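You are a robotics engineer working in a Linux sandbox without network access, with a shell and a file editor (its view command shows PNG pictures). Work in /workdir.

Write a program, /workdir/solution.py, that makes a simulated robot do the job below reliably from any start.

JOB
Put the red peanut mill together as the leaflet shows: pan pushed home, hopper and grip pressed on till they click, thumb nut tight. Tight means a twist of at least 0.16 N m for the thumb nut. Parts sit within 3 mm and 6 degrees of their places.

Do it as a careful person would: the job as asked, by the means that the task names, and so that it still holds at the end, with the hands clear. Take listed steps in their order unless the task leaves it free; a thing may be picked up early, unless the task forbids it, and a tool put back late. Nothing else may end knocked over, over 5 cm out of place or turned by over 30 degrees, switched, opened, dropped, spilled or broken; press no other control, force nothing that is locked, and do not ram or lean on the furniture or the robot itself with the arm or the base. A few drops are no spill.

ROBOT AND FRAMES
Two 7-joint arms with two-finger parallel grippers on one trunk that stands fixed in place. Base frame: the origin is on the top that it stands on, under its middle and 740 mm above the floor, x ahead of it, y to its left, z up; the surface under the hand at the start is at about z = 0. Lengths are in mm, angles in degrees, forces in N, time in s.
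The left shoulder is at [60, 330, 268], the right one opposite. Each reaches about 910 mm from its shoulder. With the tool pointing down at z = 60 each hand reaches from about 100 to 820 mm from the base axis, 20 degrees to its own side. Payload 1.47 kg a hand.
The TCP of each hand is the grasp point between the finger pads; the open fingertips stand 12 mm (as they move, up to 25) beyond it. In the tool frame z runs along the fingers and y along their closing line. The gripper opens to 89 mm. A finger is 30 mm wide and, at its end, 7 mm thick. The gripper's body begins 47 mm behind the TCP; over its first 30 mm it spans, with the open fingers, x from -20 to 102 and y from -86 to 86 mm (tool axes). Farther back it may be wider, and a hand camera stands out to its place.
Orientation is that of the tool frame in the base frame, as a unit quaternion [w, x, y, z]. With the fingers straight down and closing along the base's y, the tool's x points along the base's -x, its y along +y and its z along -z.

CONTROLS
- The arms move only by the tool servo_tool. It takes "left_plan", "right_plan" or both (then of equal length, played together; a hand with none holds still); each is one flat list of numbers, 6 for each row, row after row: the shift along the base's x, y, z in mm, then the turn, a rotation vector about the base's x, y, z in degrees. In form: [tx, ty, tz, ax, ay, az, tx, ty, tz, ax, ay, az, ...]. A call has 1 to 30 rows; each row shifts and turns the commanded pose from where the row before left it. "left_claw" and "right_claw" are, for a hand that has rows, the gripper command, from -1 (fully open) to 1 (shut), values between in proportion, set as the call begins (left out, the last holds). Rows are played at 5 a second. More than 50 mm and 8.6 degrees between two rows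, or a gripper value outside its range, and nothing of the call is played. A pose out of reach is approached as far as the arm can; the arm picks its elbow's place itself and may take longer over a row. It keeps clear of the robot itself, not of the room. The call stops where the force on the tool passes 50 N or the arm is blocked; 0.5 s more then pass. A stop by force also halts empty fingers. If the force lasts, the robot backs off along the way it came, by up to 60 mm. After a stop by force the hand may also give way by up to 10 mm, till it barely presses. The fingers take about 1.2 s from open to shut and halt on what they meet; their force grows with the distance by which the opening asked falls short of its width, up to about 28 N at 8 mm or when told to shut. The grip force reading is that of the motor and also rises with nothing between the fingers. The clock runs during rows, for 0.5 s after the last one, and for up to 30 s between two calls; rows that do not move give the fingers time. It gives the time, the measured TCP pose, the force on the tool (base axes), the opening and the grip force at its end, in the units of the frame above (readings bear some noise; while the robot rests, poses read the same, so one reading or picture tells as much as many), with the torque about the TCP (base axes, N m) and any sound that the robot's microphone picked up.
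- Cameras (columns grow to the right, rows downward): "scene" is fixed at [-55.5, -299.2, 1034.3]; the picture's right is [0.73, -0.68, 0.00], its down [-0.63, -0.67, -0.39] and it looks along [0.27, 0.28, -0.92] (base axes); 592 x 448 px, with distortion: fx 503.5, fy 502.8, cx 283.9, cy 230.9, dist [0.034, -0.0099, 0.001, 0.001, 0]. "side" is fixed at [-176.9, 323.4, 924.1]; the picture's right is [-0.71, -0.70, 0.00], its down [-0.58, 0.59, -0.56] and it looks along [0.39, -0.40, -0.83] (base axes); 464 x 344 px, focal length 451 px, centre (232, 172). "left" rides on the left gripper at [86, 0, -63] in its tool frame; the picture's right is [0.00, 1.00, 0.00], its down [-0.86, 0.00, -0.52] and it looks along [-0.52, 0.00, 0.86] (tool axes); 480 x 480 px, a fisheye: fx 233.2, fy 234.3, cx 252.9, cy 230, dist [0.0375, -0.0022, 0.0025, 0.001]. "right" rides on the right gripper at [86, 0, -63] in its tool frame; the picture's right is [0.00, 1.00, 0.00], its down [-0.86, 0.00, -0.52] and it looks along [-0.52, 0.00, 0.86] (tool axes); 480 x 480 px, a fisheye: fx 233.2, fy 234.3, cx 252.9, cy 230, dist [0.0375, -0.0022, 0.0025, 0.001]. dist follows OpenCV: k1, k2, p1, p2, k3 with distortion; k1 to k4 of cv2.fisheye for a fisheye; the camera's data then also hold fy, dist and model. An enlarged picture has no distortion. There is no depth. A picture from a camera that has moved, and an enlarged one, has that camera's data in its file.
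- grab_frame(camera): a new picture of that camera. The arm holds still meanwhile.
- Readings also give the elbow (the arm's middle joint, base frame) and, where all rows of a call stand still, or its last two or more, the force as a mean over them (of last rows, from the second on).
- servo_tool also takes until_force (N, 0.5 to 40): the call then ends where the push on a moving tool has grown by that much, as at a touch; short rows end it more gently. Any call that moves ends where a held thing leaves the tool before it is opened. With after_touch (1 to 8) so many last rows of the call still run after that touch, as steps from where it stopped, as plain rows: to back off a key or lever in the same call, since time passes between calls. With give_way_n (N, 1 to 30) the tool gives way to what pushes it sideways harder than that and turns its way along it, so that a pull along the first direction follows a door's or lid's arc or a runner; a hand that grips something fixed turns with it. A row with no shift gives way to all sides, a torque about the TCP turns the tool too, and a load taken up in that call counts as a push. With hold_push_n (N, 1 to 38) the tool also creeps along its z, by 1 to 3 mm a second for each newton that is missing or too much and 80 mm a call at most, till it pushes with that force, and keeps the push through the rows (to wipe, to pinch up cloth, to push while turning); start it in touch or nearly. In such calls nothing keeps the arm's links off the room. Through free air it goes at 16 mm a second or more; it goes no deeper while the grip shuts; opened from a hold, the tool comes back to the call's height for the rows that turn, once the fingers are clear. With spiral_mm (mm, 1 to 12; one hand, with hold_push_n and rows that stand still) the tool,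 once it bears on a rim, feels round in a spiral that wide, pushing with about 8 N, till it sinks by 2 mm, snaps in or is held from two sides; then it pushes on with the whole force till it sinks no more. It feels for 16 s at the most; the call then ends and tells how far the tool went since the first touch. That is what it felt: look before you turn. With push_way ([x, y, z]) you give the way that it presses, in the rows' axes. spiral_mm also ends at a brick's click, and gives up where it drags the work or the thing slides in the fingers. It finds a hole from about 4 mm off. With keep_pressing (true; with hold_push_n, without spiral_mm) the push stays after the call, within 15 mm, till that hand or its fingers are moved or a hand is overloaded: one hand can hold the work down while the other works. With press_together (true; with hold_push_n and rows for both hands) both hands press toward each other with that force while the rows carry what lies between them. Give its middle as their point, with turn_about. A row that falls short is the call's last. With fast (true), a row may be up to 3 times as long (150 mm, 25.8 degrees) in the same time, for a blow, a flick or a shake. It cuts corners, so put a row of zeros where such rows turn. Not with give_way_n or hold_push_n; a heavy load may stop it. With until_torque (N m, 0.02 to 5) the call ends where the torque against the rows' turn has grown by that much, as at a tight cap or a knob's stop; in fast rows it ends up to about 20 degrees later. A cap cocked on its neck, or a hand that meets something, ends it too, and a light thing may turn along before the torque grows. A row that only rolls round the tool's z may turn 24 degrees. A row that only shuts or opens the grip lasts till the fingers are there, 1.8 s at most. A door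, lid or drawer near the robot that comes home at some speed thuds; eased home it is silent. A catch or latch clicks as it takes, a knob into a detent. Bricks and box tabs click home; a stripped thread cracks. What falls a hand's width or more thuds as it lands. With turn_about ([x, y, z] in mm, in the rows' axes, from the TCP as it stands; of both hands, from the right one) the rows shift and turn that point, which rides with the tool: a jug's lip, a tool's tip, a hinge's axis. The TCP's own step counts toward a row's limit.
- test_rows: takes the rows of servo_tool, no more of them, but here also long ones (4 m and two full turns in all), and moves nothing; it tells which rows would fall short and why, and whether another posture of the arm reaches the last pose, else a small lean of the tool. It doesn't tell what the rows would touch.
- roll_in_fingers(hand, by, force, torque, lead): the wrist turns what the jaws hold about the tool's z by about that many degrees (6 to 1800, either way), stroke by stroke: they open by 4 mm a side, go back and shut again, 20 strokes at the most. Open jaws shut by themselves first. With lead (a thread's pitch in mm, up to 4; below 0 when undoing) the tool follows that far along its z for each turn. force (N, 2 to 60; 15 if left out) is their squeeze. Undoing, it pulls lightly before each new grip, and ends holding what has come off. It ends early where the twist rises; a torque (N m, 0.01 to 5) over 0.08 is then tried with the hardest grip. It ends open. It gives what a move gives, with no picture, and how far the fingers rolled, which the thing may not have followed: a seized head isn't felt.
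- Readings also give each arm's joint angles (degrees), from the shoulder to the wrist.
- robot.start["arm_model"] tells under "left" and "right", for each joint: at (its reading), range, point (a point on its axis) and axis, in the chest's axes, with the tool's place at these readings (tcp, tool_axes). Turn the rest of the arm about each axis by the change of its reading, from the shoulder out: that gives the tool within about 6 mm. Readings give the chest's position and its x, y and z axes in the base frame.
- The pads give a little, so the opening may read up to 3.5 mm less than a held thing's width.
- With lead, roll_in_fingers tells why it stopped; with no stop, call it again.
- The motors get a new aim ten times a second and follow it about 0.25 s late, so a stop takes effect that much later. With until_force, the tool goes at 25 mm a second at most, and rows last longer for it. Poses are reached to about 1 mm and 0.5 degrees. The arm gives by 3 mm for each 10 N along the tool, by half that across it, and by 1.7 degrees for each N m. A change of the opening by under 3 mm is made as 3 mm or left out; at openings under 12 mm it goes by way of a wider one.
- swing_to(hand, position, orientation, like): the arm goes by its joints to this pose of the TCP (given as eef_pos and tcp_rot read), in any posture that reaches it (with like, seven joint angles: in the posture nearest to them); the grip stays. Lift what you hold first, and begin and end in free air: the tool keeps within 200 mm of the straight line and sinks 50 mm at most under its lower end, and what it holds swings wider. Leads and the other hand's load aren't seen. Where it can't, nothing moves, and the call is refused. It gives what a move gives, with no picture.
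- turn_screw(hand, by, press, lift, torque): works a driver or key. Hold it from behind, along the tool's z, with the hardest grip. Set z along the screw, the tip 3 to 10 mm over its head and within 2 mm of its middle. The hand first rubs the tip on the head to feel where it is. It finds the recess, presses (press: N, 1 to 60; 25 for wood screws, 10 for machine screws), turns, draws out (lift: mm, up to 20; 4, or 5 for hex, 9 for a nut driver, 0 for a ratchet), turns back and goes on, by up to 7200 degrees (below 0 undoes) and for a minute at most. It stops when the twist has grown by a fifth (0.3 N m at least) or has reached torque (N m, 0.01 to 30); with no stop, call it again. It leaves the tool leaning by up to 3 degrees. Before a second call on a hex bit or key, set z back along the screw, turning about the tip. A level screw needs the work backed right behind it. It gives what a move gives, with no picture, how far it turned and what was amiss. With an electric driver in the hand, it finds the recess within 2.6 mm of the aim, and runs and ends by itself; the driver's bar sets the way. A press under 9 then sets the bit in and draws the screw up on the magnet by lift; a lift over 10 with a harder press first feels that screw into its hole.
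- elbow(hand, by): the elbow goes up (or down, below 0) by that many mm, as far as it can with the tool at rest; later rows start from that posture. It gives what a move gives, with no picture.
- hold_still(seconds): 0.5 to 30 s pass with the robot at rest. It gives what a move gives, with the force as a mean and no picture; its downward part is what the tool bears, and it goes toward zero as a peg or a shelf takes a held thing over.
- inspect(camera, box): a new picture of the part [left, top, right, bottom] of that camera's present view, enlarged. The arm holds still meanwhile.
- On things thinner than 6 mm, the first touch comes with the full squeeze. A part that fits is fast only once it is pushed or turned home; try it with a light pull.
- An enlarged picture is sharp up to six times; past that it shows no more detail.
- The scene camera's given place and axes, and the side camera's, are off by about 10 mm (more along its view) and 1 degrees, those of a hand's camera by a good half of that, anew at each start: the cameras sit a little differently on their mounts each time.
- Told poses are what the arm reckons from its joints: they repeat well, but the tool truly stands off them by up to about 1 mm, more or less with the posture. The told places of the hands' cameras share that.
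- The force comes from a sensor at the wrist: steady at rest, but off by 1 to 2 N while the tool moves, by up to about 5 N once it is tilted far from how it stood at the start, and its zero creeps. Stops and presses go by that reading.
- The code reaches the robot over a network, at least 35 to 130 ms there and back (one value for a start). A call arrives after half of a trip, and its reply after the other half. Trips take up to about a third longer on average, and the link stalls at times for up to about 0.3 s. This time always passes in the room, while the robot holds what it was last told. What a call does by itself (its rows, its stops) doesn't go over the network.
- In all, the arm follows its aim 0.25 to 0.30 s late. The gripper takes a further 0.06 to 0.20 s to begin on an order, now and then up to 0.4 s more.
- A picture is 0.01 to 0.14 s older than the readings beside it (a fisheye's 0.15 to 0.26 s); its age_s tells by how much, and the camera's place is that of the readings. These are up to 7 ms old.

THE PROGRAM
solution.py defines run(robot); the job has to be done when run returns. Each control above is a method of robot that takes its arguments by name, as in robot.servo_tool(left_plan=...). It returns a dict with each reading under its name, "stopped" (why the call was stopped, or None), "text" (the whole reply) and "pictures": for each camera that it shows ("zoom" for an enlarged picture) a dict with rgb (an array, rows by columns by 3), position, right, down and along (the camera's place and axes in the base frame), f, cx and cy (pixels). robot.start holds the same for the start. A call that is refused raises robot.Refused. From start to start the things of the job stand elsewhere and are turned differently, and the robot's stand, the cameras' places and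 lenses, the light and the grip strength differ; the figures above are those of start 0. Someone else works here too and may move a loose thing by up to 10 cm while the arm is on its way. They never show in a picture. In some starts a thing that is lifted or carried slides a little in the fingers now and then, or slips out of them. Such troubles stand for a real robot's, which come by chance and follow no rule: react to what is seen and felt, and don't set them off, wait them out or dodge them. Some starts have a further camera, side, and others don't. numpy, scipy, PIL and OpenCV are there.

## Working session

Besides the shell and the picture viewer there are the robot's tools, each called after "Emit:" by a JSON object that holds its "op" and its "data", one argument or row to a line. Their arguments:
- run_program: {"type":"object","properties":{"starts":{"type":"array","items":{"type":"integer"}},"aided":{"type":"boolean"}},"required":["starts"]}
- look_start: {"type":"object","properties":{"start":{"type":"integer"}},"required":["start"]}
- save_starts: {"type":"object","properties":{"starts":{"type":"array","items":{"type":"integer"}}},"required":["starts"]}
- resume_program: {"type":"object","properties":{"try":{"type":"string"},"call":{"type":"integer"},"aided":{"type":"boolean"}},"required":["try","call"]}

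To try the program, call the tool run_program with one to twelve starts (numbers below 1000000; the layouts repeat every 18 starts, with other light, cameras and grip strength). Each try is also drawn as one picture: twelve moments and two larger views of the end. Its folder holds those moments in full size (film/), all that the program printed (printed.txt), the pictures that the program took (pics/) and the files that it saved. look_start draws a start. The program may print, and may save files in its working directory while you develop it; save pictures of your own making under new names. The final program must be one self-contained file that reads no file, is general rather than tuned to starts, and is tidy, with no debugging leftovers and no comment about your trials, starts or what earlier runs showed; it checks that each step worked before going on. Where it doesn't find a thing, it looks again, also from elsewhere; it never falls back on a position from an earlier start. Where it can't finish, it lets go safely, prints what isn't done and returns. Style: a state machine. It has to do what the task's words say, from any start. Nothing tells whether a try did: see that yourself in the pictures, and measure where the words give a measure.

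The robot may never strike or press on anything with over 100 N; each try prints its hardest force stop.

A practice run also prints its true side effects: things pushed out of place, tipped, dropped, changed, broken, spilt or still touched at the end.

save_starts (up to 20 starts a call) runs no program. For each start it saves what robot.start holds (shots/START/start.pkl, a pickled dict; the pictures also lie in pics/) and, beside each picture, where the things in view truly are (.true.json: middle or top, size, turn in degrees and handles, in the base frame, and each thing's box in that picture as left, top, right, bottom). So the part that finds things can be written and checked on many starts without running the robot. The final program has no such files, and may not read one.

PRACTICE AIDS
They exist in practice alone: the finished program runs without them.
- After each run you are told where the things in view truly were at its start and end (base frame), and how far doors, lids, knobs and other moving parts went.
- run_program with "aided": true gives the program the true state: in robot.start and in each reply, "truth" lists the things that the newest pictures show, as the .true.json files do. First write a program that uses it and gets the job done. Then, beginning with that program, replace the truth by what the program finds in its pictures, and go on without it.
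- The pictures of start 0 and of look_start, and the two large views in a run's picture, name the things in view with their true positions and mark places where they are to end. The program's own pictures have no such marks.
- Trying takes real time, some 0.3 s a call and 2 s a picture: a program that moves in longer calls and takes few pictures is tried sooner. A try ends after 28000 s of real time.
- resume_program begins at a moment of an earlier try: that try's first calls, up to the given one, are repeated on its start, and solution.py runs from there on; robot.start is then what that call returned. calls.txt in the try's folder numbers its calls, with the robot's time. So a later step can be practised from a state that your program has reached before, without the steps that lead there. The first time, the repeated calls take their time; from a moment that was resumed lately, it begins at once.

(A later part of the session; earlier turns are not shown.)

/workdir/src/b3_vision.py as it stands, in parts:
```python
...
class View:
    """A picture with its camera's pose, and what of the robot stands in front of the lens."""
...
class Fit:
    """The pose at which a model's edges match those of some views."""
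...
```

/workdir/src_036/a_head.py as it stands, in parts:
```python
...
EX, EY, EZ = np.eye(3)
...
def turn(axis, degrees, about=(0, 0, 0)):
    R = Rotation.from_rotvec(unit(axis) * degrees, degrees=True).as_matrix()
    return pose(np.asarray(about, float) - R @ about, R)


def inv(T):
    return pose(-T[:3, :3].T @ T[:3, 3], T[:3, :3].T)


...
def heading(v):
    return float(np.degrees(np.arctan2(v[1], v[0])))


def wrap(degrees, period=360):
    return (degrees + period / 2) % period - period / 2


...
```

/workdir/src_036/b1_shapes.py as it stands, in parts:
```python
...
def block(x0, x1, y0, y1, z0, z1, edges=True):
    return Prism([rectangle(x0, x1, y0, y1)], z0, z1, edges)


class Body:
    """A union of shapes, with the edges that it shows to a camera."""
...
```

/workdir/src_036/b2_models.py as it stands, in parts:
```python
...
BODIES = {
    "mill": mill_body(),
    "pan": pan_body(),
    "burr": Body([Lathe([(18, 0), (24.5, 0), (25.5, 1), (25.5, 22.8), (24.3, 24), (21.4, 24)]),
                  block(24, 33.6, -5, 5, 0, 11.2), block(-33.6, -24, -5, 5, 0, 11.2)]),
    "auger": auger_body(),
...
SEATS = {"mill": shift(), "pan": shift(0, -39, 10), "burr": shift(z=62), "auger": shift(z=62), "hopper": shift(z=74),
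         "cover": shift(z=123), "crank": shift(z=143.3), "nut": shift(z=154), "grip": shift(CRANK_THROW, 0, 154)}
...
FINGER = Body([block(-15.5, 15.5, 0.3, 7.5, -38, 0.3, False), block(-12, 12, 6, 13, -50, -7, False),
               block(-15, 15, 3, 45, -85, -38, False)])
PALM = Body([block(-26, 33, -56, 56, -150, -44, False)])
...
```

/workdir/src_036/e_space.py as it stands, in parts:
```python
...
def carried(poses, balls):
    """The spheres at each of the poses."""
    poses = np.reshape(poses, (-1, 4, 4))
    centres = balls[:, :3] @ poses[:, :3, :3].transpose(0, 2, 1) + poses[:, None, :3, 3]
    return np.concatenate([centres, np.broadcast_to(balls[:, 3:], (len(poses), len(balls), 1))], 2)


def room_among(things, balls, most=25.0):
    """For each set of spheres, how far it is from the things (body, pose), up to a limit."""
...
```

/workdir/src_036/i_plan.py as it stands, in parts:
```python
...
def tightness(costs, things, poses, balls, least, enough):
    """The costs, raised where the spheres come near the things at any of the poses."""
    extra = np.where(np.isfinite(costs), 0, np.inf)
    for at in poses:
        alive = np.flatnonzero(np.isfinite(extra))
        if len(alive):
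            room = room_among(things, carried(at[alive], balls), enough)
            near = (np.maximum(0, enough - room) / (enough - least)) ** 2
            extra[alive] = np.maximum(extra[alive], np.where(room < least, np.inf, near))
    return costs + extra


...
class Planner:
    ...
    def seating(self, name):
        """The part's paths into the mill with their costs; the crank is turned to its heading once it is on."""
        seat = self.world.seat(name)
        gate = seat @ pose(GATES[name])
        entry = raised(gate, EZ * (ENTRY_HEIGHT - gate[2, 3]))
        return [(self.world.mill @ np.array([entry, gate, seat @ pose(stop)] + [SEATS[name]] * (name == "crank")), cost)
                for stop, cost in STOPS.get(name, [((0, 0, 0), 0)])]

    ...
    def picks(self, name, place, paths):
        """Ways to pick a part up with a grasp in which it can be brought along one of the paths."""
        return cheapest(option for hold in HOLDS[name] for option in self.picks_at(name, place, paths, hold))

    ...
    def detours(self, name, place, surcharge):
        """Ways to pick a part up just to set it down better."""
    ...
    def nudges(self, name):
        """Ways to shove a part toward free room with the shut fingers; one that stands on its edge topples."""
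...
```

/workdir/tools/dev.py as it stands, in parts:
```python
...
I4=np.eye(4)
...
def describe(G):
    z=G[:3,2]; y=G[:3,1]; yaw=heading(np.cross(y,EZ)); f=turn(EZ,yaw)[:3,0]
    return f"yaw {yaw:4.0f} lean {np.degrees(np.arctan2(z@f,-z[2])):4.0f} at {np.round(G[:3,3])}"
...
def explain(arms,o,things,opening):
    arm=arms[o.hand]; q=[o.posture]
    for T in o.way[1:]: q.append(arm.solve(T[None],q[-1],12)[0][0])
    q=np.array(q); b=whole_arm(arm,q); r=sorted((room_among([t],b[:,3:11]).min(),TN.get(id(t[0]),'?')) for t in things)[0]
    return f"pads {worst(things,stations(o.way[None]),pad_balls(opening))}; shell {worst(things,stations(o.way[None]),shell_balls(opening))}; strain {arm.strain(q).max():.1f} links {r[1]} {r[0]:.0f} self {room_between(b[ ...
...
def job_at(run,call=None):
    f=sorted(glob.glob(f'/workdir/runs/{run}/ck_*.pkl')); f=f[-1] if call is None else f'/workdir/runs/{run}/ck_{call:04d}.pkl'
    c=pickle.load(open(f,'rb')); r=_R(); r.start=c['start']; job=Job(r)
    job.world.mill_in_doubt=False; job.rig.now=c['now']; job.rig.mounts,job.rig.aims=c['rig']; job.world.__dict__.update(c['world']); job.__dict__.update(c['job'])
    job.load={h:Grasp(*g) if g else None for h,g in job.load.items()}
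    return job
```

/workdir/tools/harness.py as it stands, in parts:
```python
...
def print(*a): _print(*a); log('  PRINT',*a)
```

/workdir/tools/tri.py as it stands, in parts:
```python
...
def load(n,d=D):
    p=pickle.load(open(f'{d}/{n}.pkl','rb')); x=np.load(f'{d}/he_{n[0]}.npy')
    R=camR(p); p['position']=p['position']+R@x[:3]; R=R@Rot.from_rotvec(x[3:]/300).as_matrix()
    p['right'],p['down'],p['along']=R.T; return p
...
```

```bash
cd /workdir; cp -r src src_038; python3 - <<'E'
import re
p='src/i_plan.py'; s=open(p).read()
old="""            room = room_among(things, carried(at[alive], balls), enough)
            near ="""
new="""            batches = np.array_split(at[alive], 1 + len(alive) * len(balls) // 60000)
            room = np.concatenate([room_among(things, carried(batch, balls), enough) for batch in batches])
            near ="""
assert old in s
open(p,'w').write(s.replace(old,new))
E
cat > /tmp/m1.py <<'E'
exec(open('/workdir/tools/dev.py').read())
import resource,tracemalloc
def rss(): return resource.getrusage(resource.RUSAGE_SELF).ru_maxrss/1024
print('loaded',rss())
job=job_at('038_start82',374)
print('job',rss())
for name in ['hopper','cover','crank','nut','grip']:
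    place=job.world.loose[name]
    t=time.time()
    o=job.planner.picks(name,place,job.planner.seating(name)); print(name,len(o),o[0].cost if o else None,time.time()-t,rss())
    t=time.time()
    o=job.planner.detours(name,place,3); print(len(o),o[0].cost if o else None,time.time()-t,rss())
    t=time.time()
    o=job.planner.nudges(name); print(len(o),o[0].cost if o else None,time.time()-t,rss())
    job.world.seats[name]=SEATS[name]
E
python3 /tmp/m1.py; grep -n "" runs/038_start77/log.txt | sed -n '60,200p' | cut -c1-260
```

```text
loaded 136.73828125
job 137.54296875
hopper 32 1.241522989212096 3.9533934593200684 165.66015625
253 4.050550526933101 1.8466615676879883 199.0546875
54 4.466731090265826 0.21021246910095215 199.0546875
cover 32 2.4534417840415816 2.2947723865509033 199.0546875
158 4.82381152146802 1.1164910793304443 199.0546875
45 4.8693002716642075 0.24299311637878418 199.0546875
crank 55 2.3599331834369286 1.4892964363098145 199.0546875
149 5.075995464265843 0.6750326156616211 199.0546875
65 4.464975543293326 0.3512592315673828 199.0546875
nut 32 1.2376833707754804 1.3210227489471436 199.0546875
224 4.328792715555081 1.3374760150909424 199.0546875
87 2.59018127842398 0.3489420413970947 199.0546875
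grip 26 3.5660493409043275 1.62142014503479 199.0546875
37 7.03541922278302 0.624443769454956 199.0546875
87 4.508082352657702 0.27095532417297363 199.0546875
60:!! TROUBLE
61:245 burr recover (sim 359, real 557)
62:245 burr carry (sim 359, real 557)
63:   > 248 swing_to ['stopped (right hand): the held thing left the tool; the commanded pose is now the measured one']
64:   POSTURE OFF 248 [ 79.   7.  -8. 113. -32.  94. -41.] [43.2, -9.9, -15.6, 113.0, 37.2, 98.5, 60.8]
65:  PRINT burr, carry: the right arm's swing was cut short: stopped (right hand): the held thing left the tool; the commanded pose is now the measured one
66:!! TROUBLE
67:248 burr recover (sim 365, real 565)
68:249 burr verify (sim 367, real 568)
69:   verify 255 burr [0.24, 0.29] w0.21 n662 [ 0.2  0.  -9.4] [ 0.1 -3.4 -2.6] [0.54/459 [-0.8 -0.1 -0.5]] [0.57/463 [-0.5  0.4 -0.3]]
70:   examine 261 burr [0.29, 0.32] w0.24 n639 [310.6 -34.5  72.5] tilt 177 yaw -90 
71:261 burr seek (sim 379, real 590)
72:   examine 274 burr [0.61, 0.59] w0.55 n932 [182.2 323.6  13.2] tilt 0 yaw -2 
73:274 burr pick (sim 400, real 624)
74:   begin left cost 4.5 w51 yaw 180 lean 45 at [ 5.1 -0.  40.1] q [16, -23, -13, 152, -2, 95, 5]
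75:   confirm 278 burr [0.61] w0.60 n454 [-0.4  1.6 -0.5] [ 0.  -0.2  0.2] 
76:   confirm 281 burr [0.56] w0.52 n420 [0.  0.  0.1] [-0.   0.2 -0.2] 
77:   > 283 l  p [189.4, 323.0, 41.6] F [1.5, 0.2, 0.7] w 50.8
78:285 burr carry (sim 425, real 659)
79:   begin left cost 1.1 to [ 0.  0. 62.] tilt 0 q [73, 30, -9, 79, -15, 111, -27]
80:   measure 293 burr [0.71, 0.58] w0.48 n786 [-1.  -0.1 -1. ] [-0.2 -0.2 -0.2] [0.50/486 [ 0.4 -0.4  0.2]] [0.54/543 [ 0.1  0.  -0.5]]
81:293 burr insert (sim 437, real 681)
82:   measure 297 burr [0.7, 0.59] w0.50 n758 [-0.1 -0.3 -0.1] [-0.1  0.2 -0. ] [0.53/303 [0.6 0.1 0.3]] [0.50/410 [-0.2 -0.2 -0.9]]
83:   ease 307 -16.5:0.3 -13.7:0.4 -12.0:0.4 -10.2:0.2 -8.4:0.3 -5.5:0.2 -4.2:0.2 -1.8:0.5 -1.6:0.3/F4,1
84:309 burr verify (sim 459, real 714)
85:   verify 312 burr [0.59, 0.63] w0.58 n812 [-0.1  0.2  0.6] [-0.1  0.2  0.3] [0.50/384 [ 0.1  0.  -0.7]] [0.50/494 [-0.1  0.  -0.5]]
86:312 auger pick (sim 460, real 718)
87:   begin left cost 1.1 w19 yaw 165 lean 0 at [ 0.  -0.  82.7] q [80, 25, -5, 86, 2, 69, 59]
88:   confirm 320 auger [0.5] w0.43 n109 [ 0.2 -0.4  0. ] [-0.1  0.2  0. ] 
89:   confirm 323 auger [0.47] w0.44 n105 [ 0.  -0.6  0.2] [-0.5 -0.3 -0. ] 
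90:   > 325 l  p [208.9, -246.1, 90.7] F [1.0, 0.0, 0.0] w 17.5
91:  PRINT auger, pick: the auger isn't in the left hand
92:!! TROUBLE
93:327 auger recover (sim 497, real 765)
94:   > 328 l ['heard: thud'] p [208.7, -246.6, 218.2] F [1.0, 0.0, -0.2] w 32.7
95:328 auger seek (sim 498, real 767)
96:   examine 342 auger [0.48, 0.48] w0.38 n216 [ 209.7 -245.    53.5] tilt 1 yaw 0 
97:342 auger pick (sim 517, real 791)
98:   begin left cost 1.2 w19 yaw 75 lean 0 at [-0.  -0.  82.7] q [79, 24, -4, 86, 1, 69, -30]
99:   confirm 347 auger [0.45] w0.36 n109 [-0.4 -0.8  0.1] [-0.3  0.2 -0. ] 
100:   confirm 350 auger [0.46] w0.41 n106 [0.5 0.1 0.2] [ 0.  -0.2 -0. ] 
101:   > 352 l  p [209.4, -244.7, 90.1] F [0.7, 0.2, -0.1] w 18.8
102:354 auger carry (sim 554, real 845)
103:   > 356 swing_to ['heard: thud', 'stopped (left hand): the held thing left the tool; the commanded pose is now the measured one']
104:   POSTURE OFF 356 [ 54.  15.  10. 102.   6.  91.  -3.] [68.2, 19.9, 2.6, 88.7, -0.5, 83.2, -15.2]
105:  PRINT auger, carry: the left arm's swing was cut short: stopped (left hand): the held thing left the tool; the commanded pose is now the measured one
106:!! TROUBLE
107:356 auger recover (sim 556, real 850)
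108:357 auger seek (sim 558, real 852)
109:   examine 372 auger [0.43, 0.44] w0.36 n330 [  96.3 -209.8   16. ] tilt 92 yaw -82 
110:372 auger pick (sim 580, real 881)
111:   begin right cost 4.5 w19 yaw 15 lean 60 at [-19.4  -5.2  80.6] q [83, -25, -2, 153, -4, 87, 148]
112:   confirm 376 auger [0.56] w0.51 n160 [ 0.1 -0.6  0. ] [ 0. -0. -0.] 
113:   confirm 379 auger [0.48] w0.40 n170 [-0.1  0.2  0. ] [ 0.  -0.1  0.1] 
114:   > 381 r  p [89.4, -174.7, 34.4] F [0.2, 2.5, -0.2] w 19.1
115:383 auger carry (sim 606, real 917)
116:   begin right cost 1.3 to [ 0.  0. 62.] tilt 0 q [86, 14, -10, 105, -38, 107, -41]
117:   measure 391 auger [0.4, 0.63] w0.46 n298 [6.8 4.1 0.7] [ 3.4 -5.6 -0. ] [0.50/548 [-0.3  0.5 -0.1]] [0.51/791 [-0.  -0.3 -0.5]]
118:391 auger insert (sim 620, real 1076)
119:   measure 395 auger [0.47, 0.63] w0.50 n275 [-0.5 -0.1 -0.3] [-0.5  0.9  0.1] [0.50/677 [-0.1  0.3  0.2]] [0.62/397 [0.8 0.1 0.3]]
120:   measure 399 auger [0.47, 0.6] w0.51 n274 [0.  0.  0.1] [-0. -0.  0.] [0.51/679 [-0.3  0.1  0.1]] [0.62/400 [ 0.7 -0.3  0.4]]
121:   ease 416 -105.3:0.2 -104.1:0.2 -102.4:0.3 -99.5:0.8 -98.6:0.1 -96.0:0.6 -94.3:0.1 -79.9:0.4 -63.6:0.3 -47.8:0.2 -31.5:0.4 -15.9:0.4 -6.0:0.2 -3.2:0.2 -2.3:0.1 -1.4:0.1/F5,0
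122:418 auger verify (sim 656, real 1135)
123:   verify 421 auger [0.49, 0.53] w0.43 n158 [ 0.4 -0.4 -0. ] [-0.1 -0.4 -0. ] [0.48/666 [-0.5  0.  -0.3]] [0.52/636 [ 0.3 -1.2 -0.6]]
124:421 hopper pick (sim 657, real 1140)
125:   begin left cost 0.9 w59 yaw 150 lean 0 at [ 0.  -0.  58.4] q [43, -5, -9, 128, -1, 57, 4]
126:   confirm 427 hopper [0.76] w0.75 n308 [ 0.  -0.1  0.6] [-0.1  0.1 -0. ] 
127:   confirm 430 hopper [0.72] w0.70 n300 [0.3 0.1 0.1] [ 0.1 -0.1  0. ] 
128:   > 432 l  p [420.4, 89.2, 67.3] F [0.2, 0.3, -0.1] w 58.7
129:434 hopper carry (sim 691, real 1183)
130:   begin left cost 0.1 to [ 0.  0. 74.] tilt 0 q [63, -6, -7, 120, -1, 66, -3]
131:   measure 441 hopper [0.61, 0.56] w0.54 n530 [ 0.3  0.3 -0.1] [ 0.6 -0.3  0. ] [0.51/731 [1.2 0.2 0.4]] [0.40/705 [ 0.8  0.3 -0. ]]
132:441 hopper insert (sim 701, real 1202)
133:   measure 445 hopper [0.67, 0.59] w0.58 n533 [-0.6 -0.  -0.4] [-0.1  0.  -0. ] [0.49/462 [ 0.3 -0.6  1.1]] [0.49/531 [-0.5  1.  -0.4]]
134:   ease 455 -16.4:0.9 -14.3:0.3 -11.9:0.5 -9.9:0.6 -8.4:0.1 -6.1:0.3 -3.7:0.2 -2.8:0.5 -2.6:0.4/F4,1
135:457 hopper verify (sim 726, real 1248)
136:   verify 460 hopper [0.81, 0.73] w0.72 n525 [0.2 0.3 1.6] [ 0.1 -0.1  0. ] [0.48/554 [ 0.2 -0.7  1.3]] [0.46/392 [ 0.1 -0.4  0. ]]
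137:460 hopper press (sim 727, real 1253)
138:   begin right cost 0.1 (46, 0) q [58, -17, -7, 129, -2, 68, 6]
139:   > 474 r ['heard: snap'] p [310.1, -32.7, 160.1] F [-3.5, -2.8, 17.3] w 48.5
140:   ease 474 -1.9:0.2 -0.0:0.1 0.1:0.3/F4,1 0.1:0.9/F6,1 3.1:1.2/F4,0 1.2:1.7/F15,3 2.4:1.3/F18,4
141:   > 475 r ['stopped in row 1 (right hand): the held thing left the tool'] p [309.6, -35.5, 165.4] F [-0.5, -0.1, -0.8] w 46.5
142:477 hopper verify (sim 758, real 1302)
143:   verify 479 hopper [0.74] w0.69 n271 [-0.2  0.1  0.5] [-0.   0.1  0. ] [0.49/575 [-0.4 -0.3  0.3]]
144:479 cover pick (sim 759, real 1305)
145:   begin right cost 1.9 w59 yaw -105 lean 0 at [ 0.   0.  29.9] q [83, 3, -4, 126, 1, 52, 3]
146:   confirm 483 cover [0.06] w0.04 n338 [-7.  22.8 -0.1] [-0.   0.  -0.1] 
147:  PRINT cover, pick: the cover isn't where it was
148:!! TROUBLE
149:483 cover recover (sim 768, real 1317)
150:483 cover seek (sim 768, real 1317)
151:   examine 497 cover [0.66, 0.74] w0.67 n679 [ 75.2 234.2  10.6] tilt 0 yaw 0 
152:497 cover pick (sim 794, real 1355)
153:   REFUSED swing_to it found no way there; nothing right [66, 21, 3, 116, 74, 62, -130] from [[12, -26, -4, 118, -14, 97, 128], [42, -3, -2, 119, 30, 78, 0]]
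154:   REFUSED swing_to it found no way there; nothing right [85, 9, -5, 132, 110, 38, -136] from [[12, -26, -4, 118, -14, 97, 128], [42, -3, -2, 119, 30, 78, 0]]
155:   REFUSED swing_to it found no way there; nothing right [68, 22, 5, 142, -39, -46, 10] from [[12, -26, -4, 118, -14, 97, 128], [56, 9, 0, 127, -6, 20, 8]]
156:504 cover nudge (sim 811, real 1379)
157:  PRINT cover, nudge: no way was found
158:!! TROUBLE
159:504 cover recover (sim 811, real 1379)
160:504 cover seek (sim 811, real 1379)
161:   examine 518 cover [0.66, 0.74] w0.68 n679 [ 75.4 234.4  10.9] tilt 0 yaw -0 
162:518 cover pick (sim 843, real 1414)
163:   REFUSED swing_to it found no way there; nothing right [66, 21, 3, 116, 74, 62, -130] from [[13, -26, -5, 118, -14, 97, 128], [43, -3, -3, 119, 30, 78, 0]]
164:   REFUSED swing_to it found no way there; nothing right [85, 9, -5, 132, 110, 38, -136] from [[13, -26, -5, 118, -14, 97, 128], [43, -3, -3, 119, 30, 78, 1]]
165:   REFUSED swing_to it found no way there; nothing right [68, 22, 5, 142, -39, -46, 10] from [[13, -26, -5, 118, -14, 97, 128], [56, 9, 0, 127, -5, 20, 8]]
166:   REFUSED swing_to it found no way there; nothing right [3, 54, 77, 128, -152, 13, 93] from [[13, -26, -5, 118, -14, 97, 128], [-12, 39, 55, 98, -90, -4, 104]]
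167:527 cover nudge (sim 864, real 1442)
168:  PRINT cover, nudge: no way was found
169:!! TROUBLE
170:527 cover recover (sim 864, real 1442)
171:527 cover seek (sim 864, real 1442)
172:   examine 540 cover [0.65, 0.74] w0.67 n679 [ 74.9 234.2  10.7] tilt 0 yaw 0 
173:540 cover pick (sim 891, real 1475)
174:   REFUSED swing_to it found no way there; nothing right [66, 21, 3, 116, 73, 62, -130] from [[13, -26, -5, 118, -14, 97, 128], [-3, 25, 50, 94, -7, 2, 18]]
175:   REFUSED swing_to it found no way there; nothing right [85, 9, -5, 132, 109, 38, -136] from [[13, -26, -5, 118, -14, 97, 128], [-3, 25, 49, 94, -7, 2, 18]]
176:   REFUSED swing_to it found no way there; nothing right [68, 22, 5, 142, -39, -46, 11] from [[13, -26, -5, 118, -14, 97, 128], [29, 22, 8, 111, -26, -24, 0]]
177:   REFUSED swing_to it found no way there; nothing right [3, 55, 78, 128, -151, 13, 92] from [[13, -26, -5, 118, -14, 97, 128], [0, 17, 43, 103, -25, -6, -5]]
178:548 cover nudge (sim 909, real 1499)
179:  PRINT cover, nudge: no way was found
180:!! TROUBLE
181:548 cover recover (sim 909, real 1499)
182:548 cover seek (sim 909, real 1499)
183:   examine 561 cover [0.65, 0.74] w0.67 n679 [ 75.2 234.   10.8] tilt 0 yaw -0 
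184:561 cover pick (sim 936, real 1528)
185:   REFUSED swing_to it found no way there; nothing right [66, 21, 3, 116, 74, 62, -130] from [[13, -26, -5, 119, -14, 97, 128], [-1, 14, 43, 102, -26, 6, -17]]
186:   REFUSED swing_to it found no way there; nothing right [85, 9, -5, 132, 109, 38, -136] from [[13, -26, -5, 119, -14, 97, 128], [-1, 14, 43, 102, -26, 6, -17]]
187:   REFUSED swing_to it found no way there; nothing right [68, 21, 5, 141, -40, -45, 12] from [[13, -26, -5, 119, -14, 97, 128], [11, 21, 31, 114, -34, 3, -11]]
188:567 cover nudge (sim 949, real 1546)
189:  PRINT cover, nudge: no way was found
190:!! TROUBLE
191:567 cover recover (sim 949, real 1546)
192:567 cover seek (sim 949, real 1546)
193:   examine 580 cover [0.64, 0.74] w0.67 n679 [ 75.1 234.1  10.7] tilt 0 yaw -0 
194:580 cover pick (sim 976, real 1571)
195:   REFUSED swing_to it found no way there; nothing right [66, 21, 3, 116, 73, 62, -130] from [[13, -26, -5, 118, -14, 97, 128], [11, 11, 34, 107, -5, 17, -34]]
196:   REFUSED swing_to it found no way there; nothing right [85, 9, -5, 132, 109, 37, -136] from [[13, -26, -5, 118, -14, 97, 128], [11, 11, 34, 107, -5, 17, -34]]
197:   REFUSED swing_to it found no way there; nothing right [68, 22, 5, 142, -39, -45, 11] from [[13, -26, -5, 118, -14, 97, 128], [11, 11, 34, 107, -5, 17, -34]]
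198:   REFUSED swing_to it found no way there; nothing right [3, 55, 78, 128, -151, 13, 92] from [[13, -26, -5, 118, -14, 97, 128], [4, 36, 40, 100, -89, -25, 31]]
199:587 cover nudge (sim 992, real 1590)
200:  PRINT cover, nudge: no way was found
```

```bash
cd /workdir; cat > /tmp/m2.py <<'E'
exec(open('/workdir/tools/dev.py').read())
job=job_at('038_start77',497)
name='cover'; place=job.world.loose[name]; print(place[:3,3], job.world.mill[:3,3], job.world.board[:3,3], {n:T[:3,3] for n,T in job.world.loose.items()})
things=job.world.things(name)
o=job.planner.picks(name,place,job.planner.seating(name))
print('picks',len(o))
for e in o[:12]: print(e.hand,round(e.cost,1),describe(e.detail.pose),explain(job.rig.arms,e,things,73), e.posture.round())
o=job.planner.detours(name,place,3)
print('detours',len(o))
for e in o[:30]: print(e.hand,round(e.cost,1),describe(e.detail.pose),explain(job.rig.arms,e,things,73), e.posture.round())
o=job.planner.nudges(name)
print('nudges',len(o))
for e in o[:30]: print(e.hand,round(e.cost,1),describe(e.way[-1]),explain(job.rig.arms,e,things,0), e.posture.round())
E
python3 /tmp/m2.py; grep -h "cover" runs/038_start77/log.txt | head -3; ls runs/038_start77/film | head -20
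```

```text
[ 75.13 234.32   1.49] [310.06 -33.97   8.  ] [340.97 -33.03   0.  ] {'crank': array([ 345.44, -212.63,   10.2 ]), 'nut': array([ 477.69, -187.58,   10.01]), 'grip': array([ 288.43, -272.5 ,   20.61]), 'cover': array([ 75.13, 234.32,   1.49])}
picks 5
right 5.9 yaw  -30 lean  -60 at [ 8. -5. 31.] pads foot 6.2; shell foot 14.2; strain 1.9 links ? 25 self 278 q [66, 38, 4, 112, 80, 58, -145] [  66.   21.    3.  116.   74.   62. -130.]
right 6.4 yaw  -45 lean  -60 at [ 7. -7. 31.] pads table 11.0; shell table 23.4; strain 2.5 links ? 25 self 259 q [72, 33, 1, 121, 101, 51, -150] [  73.   14.   -0.  126.   90.   50. -132.]
right 7.5 yaw  -15 lean  -60 at [10. -3. 32.] pads foot 1.9; shell foot 11.1; strain 1.6 links ? 25 self 297 q [62, 45, 8, 100, 62, 67, -141] [  61.   29.    7.  103.   60.   74. -130.]
right 7.5 yaw  -60 lean  -60 at [ 5. -8. 31.] pads table 10.9; shell table 23.4; strain 3.7 links ? 25 self 240 q [83, 29, -6, 128, 124, 47, -156] [  85.    9.   -5.  132.  110.   38. -136.]
right 16.7 yaw -135 lean  -60 at [-7. -7. 31.] pads foot 4.8; shell foot 11.1; strain 12.1 links stand 9 self 256 q [160, 80, -69, 100, -157, -18, -112] [ 163.   64.  -77.  102. -165.  -24. -119.]
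detours 6
right 8.3 yaw  -30 lean  -60 at [ 9. -5. 26.] pads foot 4.9; shell foot 15.4; strain 1.9 links ? 25 self 278 q [65, 39, 5, 112, 80, 58, -146] [  66.   21.    3.  116.   74.   62. -131.]
right 8.9 yaw  -45 lean  -60 at [ 8. -8. 26.] pads table 5.9; shell table 18.3; strain 2.5 links ? 25 self 259 q [72, 33, 1, 121, 101, 51, -151] [  73.   15.    0.  126.   90.   50. -133.]
right 10.1 yaw  -60 lean  -60 at [ 5. -9. 26.] pads table 5.9; shell table 18.3; strain 3.7 links ? 25 self 240 q [83, 30, -6, 128, 124, 47, -156] [  85.   10.   -6.  132.  110.   38. -137.]
right 10.9 yaw  -15 lean  -60 at [10. -3. 32.] pads foot 1.9; shell foot 11.1; strain 1.6 links ? 25 self 297 q [62, 45, 8, 100, 62, 67, -141] [  61.   29.    7.  103.   60.   74. -130.]
right 11.3 yaw  -75 lean  -60 at [  3. -10.  26.] pads table 5.8; shell stand 14.4; strain 3.8 links stand 4 self 206 q [72, 47, 3, 134, -29, -60, -3] [ 68.  22.   5. 142. -39. -46.  10.]
right 19.1 yaw -135 lean  -60 at [-8. -8. 26.] pads foot 3.4; shell foot 12.1; strain 12.0 links stand 9 self 256 q [160, 80, -69, 100, -157, -18, -111] [ 163.   65.  -77.  103. -165.  -24. -119.]
nudges 0
   examine 76 cover [0.72, 0.75] w0.69 n676 [145.8 119.7  10.3] tilt 0 yaw -0 
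235 burr recover (sim 343, real 524)
245 burr recover (sim 359, real 557)
00_0s.png
01_37s.png
02_78s.png
03_149s.png
04_206s.png
05_288s.png
06_396s.png
07_561s.png
08_742s.png
09_921s.png
10_1086s.png
11_1219s.png
```

View /workdir/runs/038_start77/film/09_921s.png

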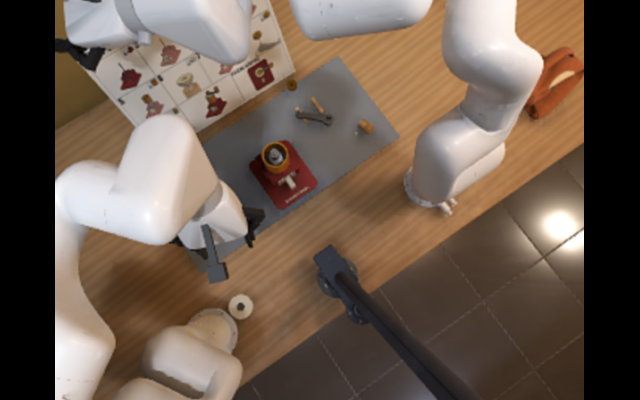

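```bash
cd /workdir; sed -n 1,60p runs/038_start77/log.txt | cut -c1-220; ls runs/038_start77 | grep -v -E "jpg|pkl"
```

```text
0 None survey (sim 0, real 0)
   mount 4 [0.61, 0.57, 0.58, 0.52] miss 0.44
   mount 4 [0.56, 0.52, 0.5, 0.55] miss 0.45
   examine 64 pan [0.54, 0.62] w0.47 n1069 [278.   94.   26.1] tilt 0 yaw -5 
   examine 70 hopper [0.71, 0.69] w0.66 n594 [419.9  88.7  36.6] tilt 0 yaw -0 
   examine 76 cover [0.72, 0.75] w0.69 n676 [145.8 119.7  10.3] tilt 0 yaw -0 
   examine 82 crank [0.59, 0.61] w0.53 n707 [ 369.9 -188.4   26.5] tilt 8 yaw 47 
   examine 89 burr [0.55, 0.44] w0.44 n937 [ 185.2 -160.9   17.8] tilt 12 yaw 58 
   examine 95 auger [0.48, 0.51] w0.41 n216 [ 209.  -246.1   53.1] tilt 1 yaw -0 
   examine 102 nut [0.73, 0.71] w0.66 n340 [ 477.8 -187.6   17.5] tilt 1 yaw -0 
   examine 108 grip [0.62, 0.62] w0.55 n376 [ 269.9 -276.1   22.6] tilt 84 yaw -144 
108 pan pick (sim 170, real 251)
   begin right cost 3.4 w14 yaw 90 lean -15 at [ -0.  -24.   42.2] q [74, 7, -11, 115, -4, 72, 159]
   confirm 113 pan [0.65] w0.61 n445 [-0.4  0.2 -0.1] [ 0.5 -0.4  0.3] 
   confirm 116 pan [0.6] w0.58 n342 [-0.3 -0.2  0.1] [-0.1  0.1 -0. ] 
   > 118 r  p [274.4, 47.5, 49.8] F [-0.6, 0.9, 1.1] w 13.9
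120 pan carry (sim 196, real 280)
   begin right cost 1.5 to [ -0.  -79.   11.5] tilt 0 q [70, -26, -8, 140, 10, 73, -121]
   measure 126 pan [0.43, 0.53] w0.39 n536 [-0.8 -1.2  0.3] [-2.6  0.7  0.2] [0.60/105 [ 0.1  0.1 -0.2]] [0.56/461 [0.9 0.2 0. ]]
126 pan insert (sim 206, real 298)
   measure 131 pan [0.36, 0.53] w0.35 n511 [ 0.5  0.3 -0.8] [ 0.7 -0.6  0.3] [0.00/0 [ 0.  0. -0.]] [0.65/313 [1.  0.  0.2]]
   measure 135 pan [0.34, 0.52] w0.34 n498 [ 0.1 -0.1  0.1] [ 0.  -0.   0.1] [0.00/0 [ 0.  0. -0.]] [0.65/313 [1.  0.1 0.2]]
   ease 148 -40.3:0.2/F1,2 -38.7:0.5 -35.9:0.5 -33.7:0.7/F1,2 -32.1:0.8/F1,1 -30.4:0.6 -27.4:0.2/F1,2 -16.6:0.6 -5.9:0.5/F1,1 -3.3:0.3/F1,2 -2.6:0.7/F2,1 -0.4:0.8/F1,3
150 pan verify (sim 238, real 351)
   verify 153 pan [0.69, 0.6] w0.53 n596 [  0.8 -38.9   0.1] [ 0.1 -0.1  0.3] [0.53/385 [0.3 0.3 0.6]] [0.63/356 [ 1.  -0.   0.1]]
153 pan press (sim 239, real 355)
   > 154 l  p [306.3, 83.4, 253.3] F [0.8, 1.0, 0.3] w 0.0
   begin left cost 0.5 (0, 0) q [84, -16, -3, 142, -19, 53, 4]
   ease 163 -1.4:0.5 -1.3:0.7/F3,0 -1.2:0.8/F8,3
165 pan verify (sim 267, real 389)
   verify 167 pan [0.46] w0.35 n225 [ 0.3 -0.5 -0.1] [ 0.3 -0.2  0.2] [0.54/532 [-0.6  0.4  0.3]]
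167 burr pick (sim 268, real 391)
   begin right cost 3.6 w51 yaw -150 lean 45 at [ 4.5  2.6 40.1] q [82, -11, -5, 143, -16, 92, 1]
   confirm 172 burr [0.62] w0.59 n458 [-0.7 -0.2 -0.4] [ 0.1 -0.1 -0.1] 
   confirm 175 burr [0.56] w0.53 n397 [0.2 0.1 0.1] [ 0.  -0.1  0.3] 
   > 177 r  p [179.7, -155.2, 43.8] F [0.5, 3.4, 1.1] w 50.2
179 burr carry (sim 296, real 428)
   begin right cost 0.9 to [ 0.  0. 62.] tilt 0 q [78, 5, -8, 115, -32, 91, -42]
   measure 186 burr [0.57, 0.56] w0.46 n591 [0.4 0.1 1.2] [0.1 0.1 0.2] [0.43/552 [-0.7  0.6 -0.2]] [0.51/601 [-0.5  0.1 -0. ]]
186 burr insert (sim 304, real 445)
   measure 190 burr [0.56, 0.56] w0.50 n578 [ 0.1  0.1 -0.4] [ 0.1 -0.   0.2] [0.41/483 [-0.3  0.3  0.3]] [0.51/432 [ 0.1 -0.5  0.4]]
   ease 194 -16.1:1.2 -13.5:0.9 -13.5:0.1/F5,1
   measure 198 burr [0.55, 0.56] w0.49 n577 [-0.  -0.1 -0.1] [-0.2  0.2  0.2] [0.40/480 [-0.4  0.7  0.4]] [0.51/436 [ 0.4 -0.5  0.6]]
   ease 202 -15.7:0.6 -14.0:0.4 -13.2:0.4/F4,0
   measure 206 burr [0.55, 0.57] w0.50 n573 [-0.  -0.  -0.2] [ 0.2 -0.1 -0.1] [0.41/485 [0.  0.3 0.6]] [0.51/433 [ 0.6 -0.6  0.6]]
   ease 210 -15.5:0.6 -14.1:0.5 -13.3:0.4/F4,1
   measure 214 burr [0.57, 0.57] w0.51 n577 [-0.1 -0.   0.1] [-0.2  0.1  0. ] [0.42/478 [0.  0.4 0.4]] [0.51/436 [ 0.4 -0.3  0.5]]
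   ease 218 -15.2:0.9 -13.8:0.6 -13.3:0.7/F4,1
   measure 222 burr [0.57, 0.58] w0.51 n571 [-0.   0.1 -0.1] [-0.1 -0.  -0. ] [0.40/479 [-0.2  0.5  0.5]] [0.52/431 [ 0.3 -0.2  0.5]]
   ease 226 -15.6:0.3 -14.0:0.1 -13.2:0.3/F4,1
   measure 230 burr [0.55, 0.57] w0.50 n572 [ 0.1  0.1 -0.1] [ 0.1 -0.   0.1] [0.42/490 [-0.3  0.5  0.6]] [0.52/436 [ 0.3 -0.4  0.4]]
   ease 234 -16.1:0.5 -13.1:0.7 -13.1:0.2/F4,1
  PRINT burr, insert: it wouldn't go in
!! TROUBLE
235 burr recover (sim 343, real 524)
237 burr carry (sim 348, real 533)
   begin right cost 1.7 to [ 0.  0. 62.] tilt 0 q [41, -16, -14, 141, 46, 66, 63]
   measure 245 burr [0.43, 0.48] w0.28 n742 [ 0.1  0.6 -6.1] [ 0.8 -1.2  0.5] [0.53/514 [ 1.  -0.9 -0.5]] [0.57/559 [ 1.2 -0.4 -0.2]]
  PRINT burr, carry: it has shifted in the fingers
!! TROUBLE
calls.txt
film
film.png
log.txt
pics
printed.txt
solution.py
```

```bash
cd /workdir; cat tools/show.py; python3 - <<'E'
import cv2,pickle,numpy as np
d=pickle.load(open('runs/038_start77/0230_burr_measure.pkl','rb'))
ims=[cv2.imdecode(v[0],1)[:,:,::-1] for v in d['views']]
print([i.shape for i in ims])
ims=[cv2.resize((255*(i/255.)**0.7).astype(np.uint8),(640,640),interpolation=cv2.INTER_CUBIC) for i in ims]
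o=cv2.imread('runs/038_start77/0230_burr_measure.jpg'); o=cv2.resize(o,(1280,640),interpolation=cv2.INTER_CUBIC)
cv2.imwrite('view/a.png',np.vstack([np.hstack(ims),o]))
E
```

```text
import cv2,numpy as np,sys,glob
ims=[]
for a in sys.argv[2:]:
    for f in sorted(glob.glob(f'/workdir/runs/{sys.argv[1]}*/{a}*.jpg')):
        im=cv2.imread(f); im=np.pad(im,((0,0),(0,840-im.shape[1]),(0,0))); t=f.split('/')[-2][4:]+' '+f.split('/')[-1][:-4]
        cv2.putText(im,t,(3,16),0,0.55,(0,0,0),3);cv2.putText(im,t,(3,16),0,0.55,(0,255,255),1); ims.append(im)
cols=1 if len(ims)<3 else 2
while len(ims)%cols: ims.append(ims[0]*0)
out=np.vstack([np.hstack(ims[i:i+cols]) for i in range(0,len(ims),cols)])
if cols==2: out=cv2.resize(out,None,fx=.8,fy=.8,interpolation=cv2.INTER_AREA)
cv2.imwrite('/workdir/view/a.png',out)
[(480, 480, 3), (480, 480, 3)]
```

View /workdir/view/a.png

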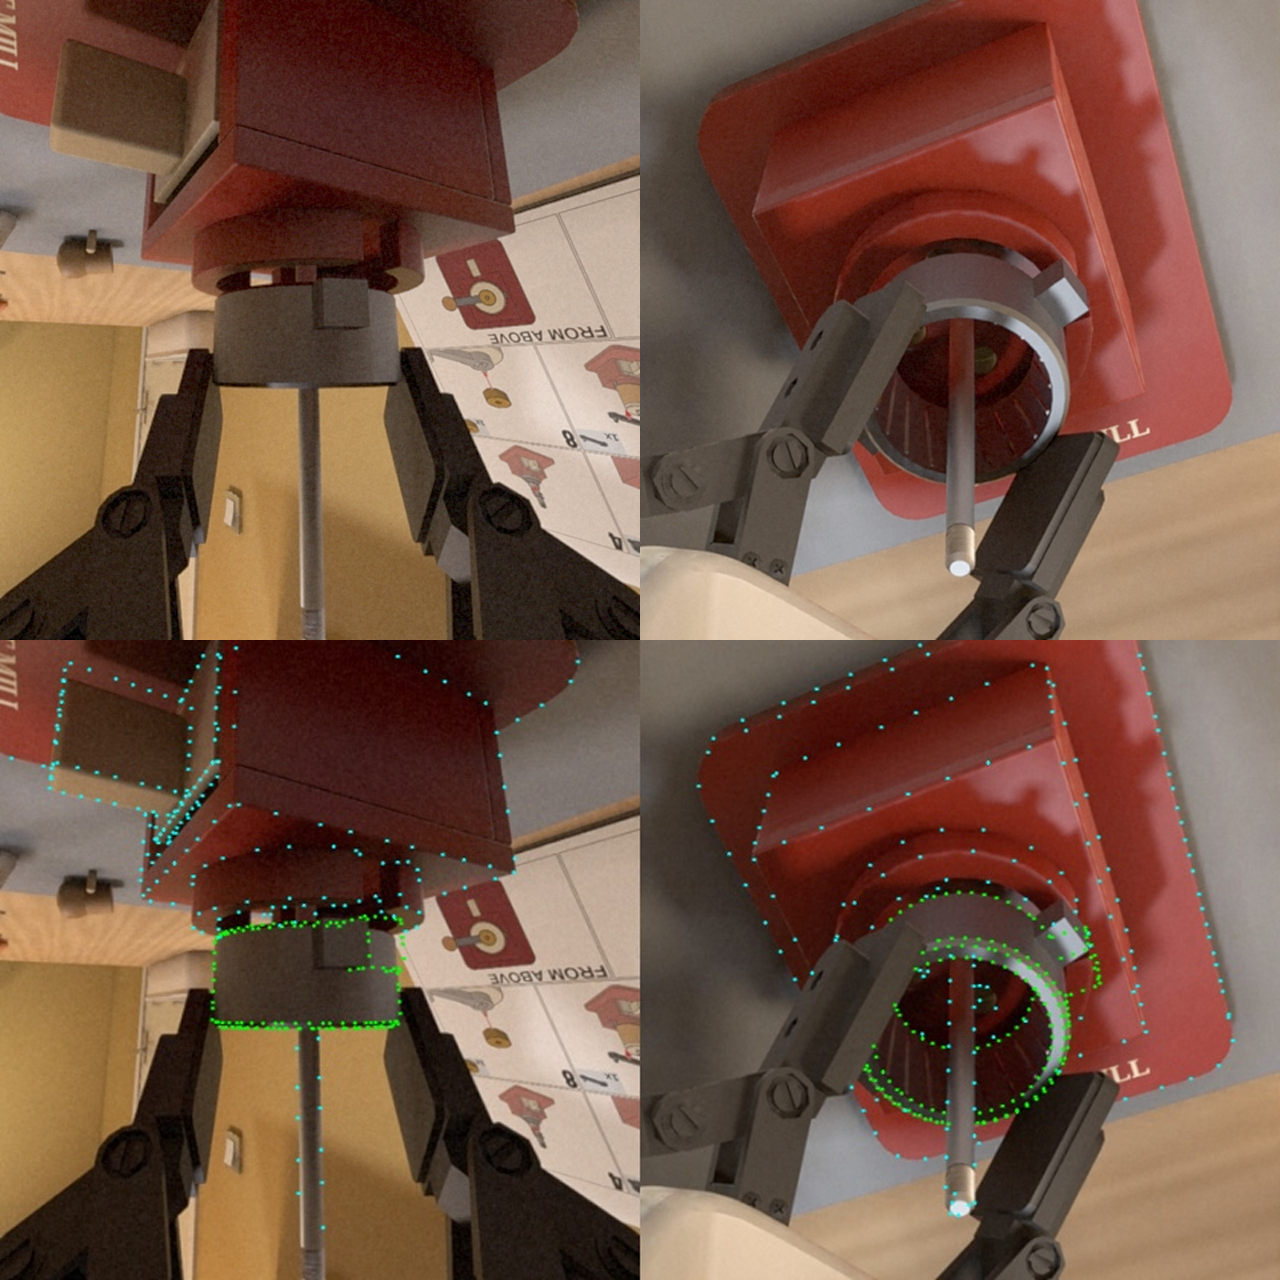

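```bash
cd /workdir; cat > /tmp/m3.py <<'E'
exec(open('/workdir/tools/dev.py').read())
LUGS=Body([block(25.3,33.6,-5,5,0,11.2),block(-33.6,-25.3,-5,5,0,11.2)],1.0)
RING=Body(BODIES['burr'].shapes[:1])
def load(f):
    d=pickle.load(open(f,'rb')); vs=[]
    for png,cam,fo,mid,scr in d['views']:
        v=View({'rgb':cv2.imdecode(png,1),'f':fo[0],'fy':fo[1],'cx':mid[0],'cy':mid[1]},cam,list(zip([FINGER,FINGER,PALM]*2,scr))); vs.append(v)
    return d,vs,[(BODIES[n],a) for n,a in d['others'] if n in BODIES]
def scan(f):
    d,vs,oth=load(f); P=d['pose']; out=[]
    for spin in range(-90,90,10):
        fit=Fit([(LUGS,I4)],P@turn(EZ,spin),vs,(0.2,0.2,0.2,0.2,0.2,4),oth+[(RING,P)],frame=P,play=0.3)
        out.append((fit.evidence,wrap(heading((inv(P)@fit.pose)[:3,0]),180),fit.score,fit.points))
    out.sort(reverse=True); b=out[0]; r=next(o for o in out if abs(wrap(o[1]-b[1],180))>6)
    z=max([o for o in out if abs(o[1])<5],default=(0,0,0,0))
    return f"best {b[1]:6.1f} ev {b[0]:5.1f} s{b[2]:.2f} n{b[3]} | next {r[1]:6.1f} ev {r[0]:5.1f} | at0 {z[0]:5.1f}"
if __name__=='__main__':
    for pat in sys.argv[1:]:
        for f in sorted(glob.glob(pat)):
            t=time.time(); print(f[5:],scan(f),round(time.time()-t,1))
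E
python3 /tmp/m3.py 'runs/038_start77/*burr_[emc]*.pkl' 'runs/038_start7[2-5]/*burr_[em]*.pkl'; grep -c "" /dev/null; for f in runs/03[3-8]_start*/log.txt; do awk -v f=$f '/burr insert/{b=1;n=0} /burr (verify|recover)/{if(b&&n>1)print f,n; b=0} /ease/{if(b)n++}' $f; done
```

```text
038_start77/0089_burr_examine.pkl best   17.3 ev  20.7 s0.44 n218 | next   24.4 ev  -7.3 | at0 -10.2 1.0
038_start77/0172_burr_confirm.pkl best   17.2 ev  18.1 s0.44 n93 | next  -53.3 ev  -3.1 | at0  -9.9 0.6
038_start77/0175_burr_confirm.pkl best   17.1 ev  16.6 s0.43 n90 | next  -44.3 ev  -1.7 | at0 -10.9 0.6
038_start77/0186_burr_measure.pkl best   17.1 ev  16.0 s0.43 n179 | next   -0.1 ev  -5.0 | at0  -5.0 1.1
038_start77/0190_burr_measure.pkl best   17.1 ev  19.7 s0.46 n191 | next   34.2 ev  -3.5 | at0  -4.1 1.4
038_start77/0198_burr_measure.pkl best   16.9 ev  21.6 s0.48 n191 | next   34.2 ev  -1.1 | at0  -3.9 1.3
038_start77/0206_burr_measure.pkl best   17.1 ev  22.1 s0.48 n190 | next   34.3 ev  -1.4 | at0  -1.6 1.3
038_start77/0214_burr_measure.pkl best   17.1 ev  22.8 s0.49 n191 | next   34.3 ev  -1.7 | at0  -2.2 1.4
038_start77/0222_burr_measure.pkl best   17.1 ev  21.9 s0.48 n190 | next   34.3 ev  -1.6 | at0  -2.8 1.3
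038_start77/0230_burr_measure.pkl best   17.0 ev  22.0 s0.48 n190 | next   34.5 ev  -1.7 | at0  -4.1 1.4
038_start77/0245_burr_measure.pkl best   17.4 ev  13.3 s0.40 n180 | next   84.3 ev  -5.8 | at0  -7.8 1.1
038_start77/0261_burr_examine.pkl best   38.0 ev  -0.2 s0.24 n252 | next   -0.2 ev  -1.7 | at0  -1.7 1.5
038_start77/0274_burr_examine.pkl best    0.1 ev  28.6 s0.48 n261 | next   16.8 ev  -8.5 | at0  28.6 1.0
038_start77/0278_burr_confirm.pkl best   -0.0 ev  19.7 s0.45 n100 | next   22.7 ev -10.6 | at0  19.7 0.6
038_start77/0281_burr_confirm.pkl best   -0.1 ev  24.9 s0.52 n93 | next  -71.4 ev  -2.6 | at0  24.9 0.5
038_start77/0293_burr_measure.pkl best    0.2 ev  17.7 s0.46 n167 | next   78.0 ev  -0.4 | at0  17.7 1.0
038_start77/0297_burr_measure.pkl best   -0.1 ev  22.0 s0.50 n178 | next  -88.6 ev   9.6 | at0  22.0 1.3
038_start72/0087_burr_examine.pkl best   -0.0 ev  38.6 s0.58 n236 | next  -34.4 ev  -8.6 | at0  38.6 1.0
038_start72/0214_burr_measure.pkl best   -0.1 ev  10.1 s0.40 n134 | next  -12.4 ev  -5.3 | at0  10.1 0.9
038_start72/0218_burr_measure.pkl best    0.0 ev  17.0 s0.50 n136 | next  -15.7 ev  -4.2 | at0  17.0 1.2
038_start73/0086_burr_examine.pkl best   -0.0 ev  26.2 s0.50 n209 | next   41.9 ev -11.7 | at0  26.2 1.1
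038_start73/0197_burr_measure.pkl best   -0.3 ev  23.5 s0.50 n188 | next   10.5 ev   8.7 | at0  23.5 1.0
038_start73/0201_burr_measure.pkl best   -0.6 ev  23.3 s0.51 n181 | next   10.7 ev   1.2 | at0  23.3 1.3
038_start73/0205_burr_measure.pkl best   -0.5 ev  24.6 s0.52 n181 | next   12.7 ev   1.9 | at0  24.6 1.3
038_start74/0089_burr_examine.pkl best    0.1 ev  22.2 s0.44 n232 | next  -11.6 ev  -8.6 | at0  22.2 1.2
038_start74/0188_burr_measure.pkl best   -0.6 ev  24.9 s0.49 n207 | next   17.6 ev  -1.0 | at0  24.9 1.0
038_start74/0192_burr_measure.pkl best   -0.4 ev  24.9 s0.52 n183 | next   11.4 ev  10.3 | at0  24.9 1.3
038_start75/0089_burr_examine.pkl best   -0.1 ev  27.3 s0.50 n215 | next   -8.7 ev -10.0 | at0  27.3 1.0
038_start75/0193_burr_measure.pkl best    0.0 ev  24.8 s0.52 n187 | next    8.4 ev  -2.5 | at0  24.8 1.0
038_start75/0197_burr_measure.pkl best    0.0 ev  29.2 s0.53 n209 | next  -12.7 ev  -0.4 | at0  29.2 1.3
0
runs/036_start67/log.txt 2
runs/037_start58/log.txt 2
runs/038_start77/log.txt 6
```

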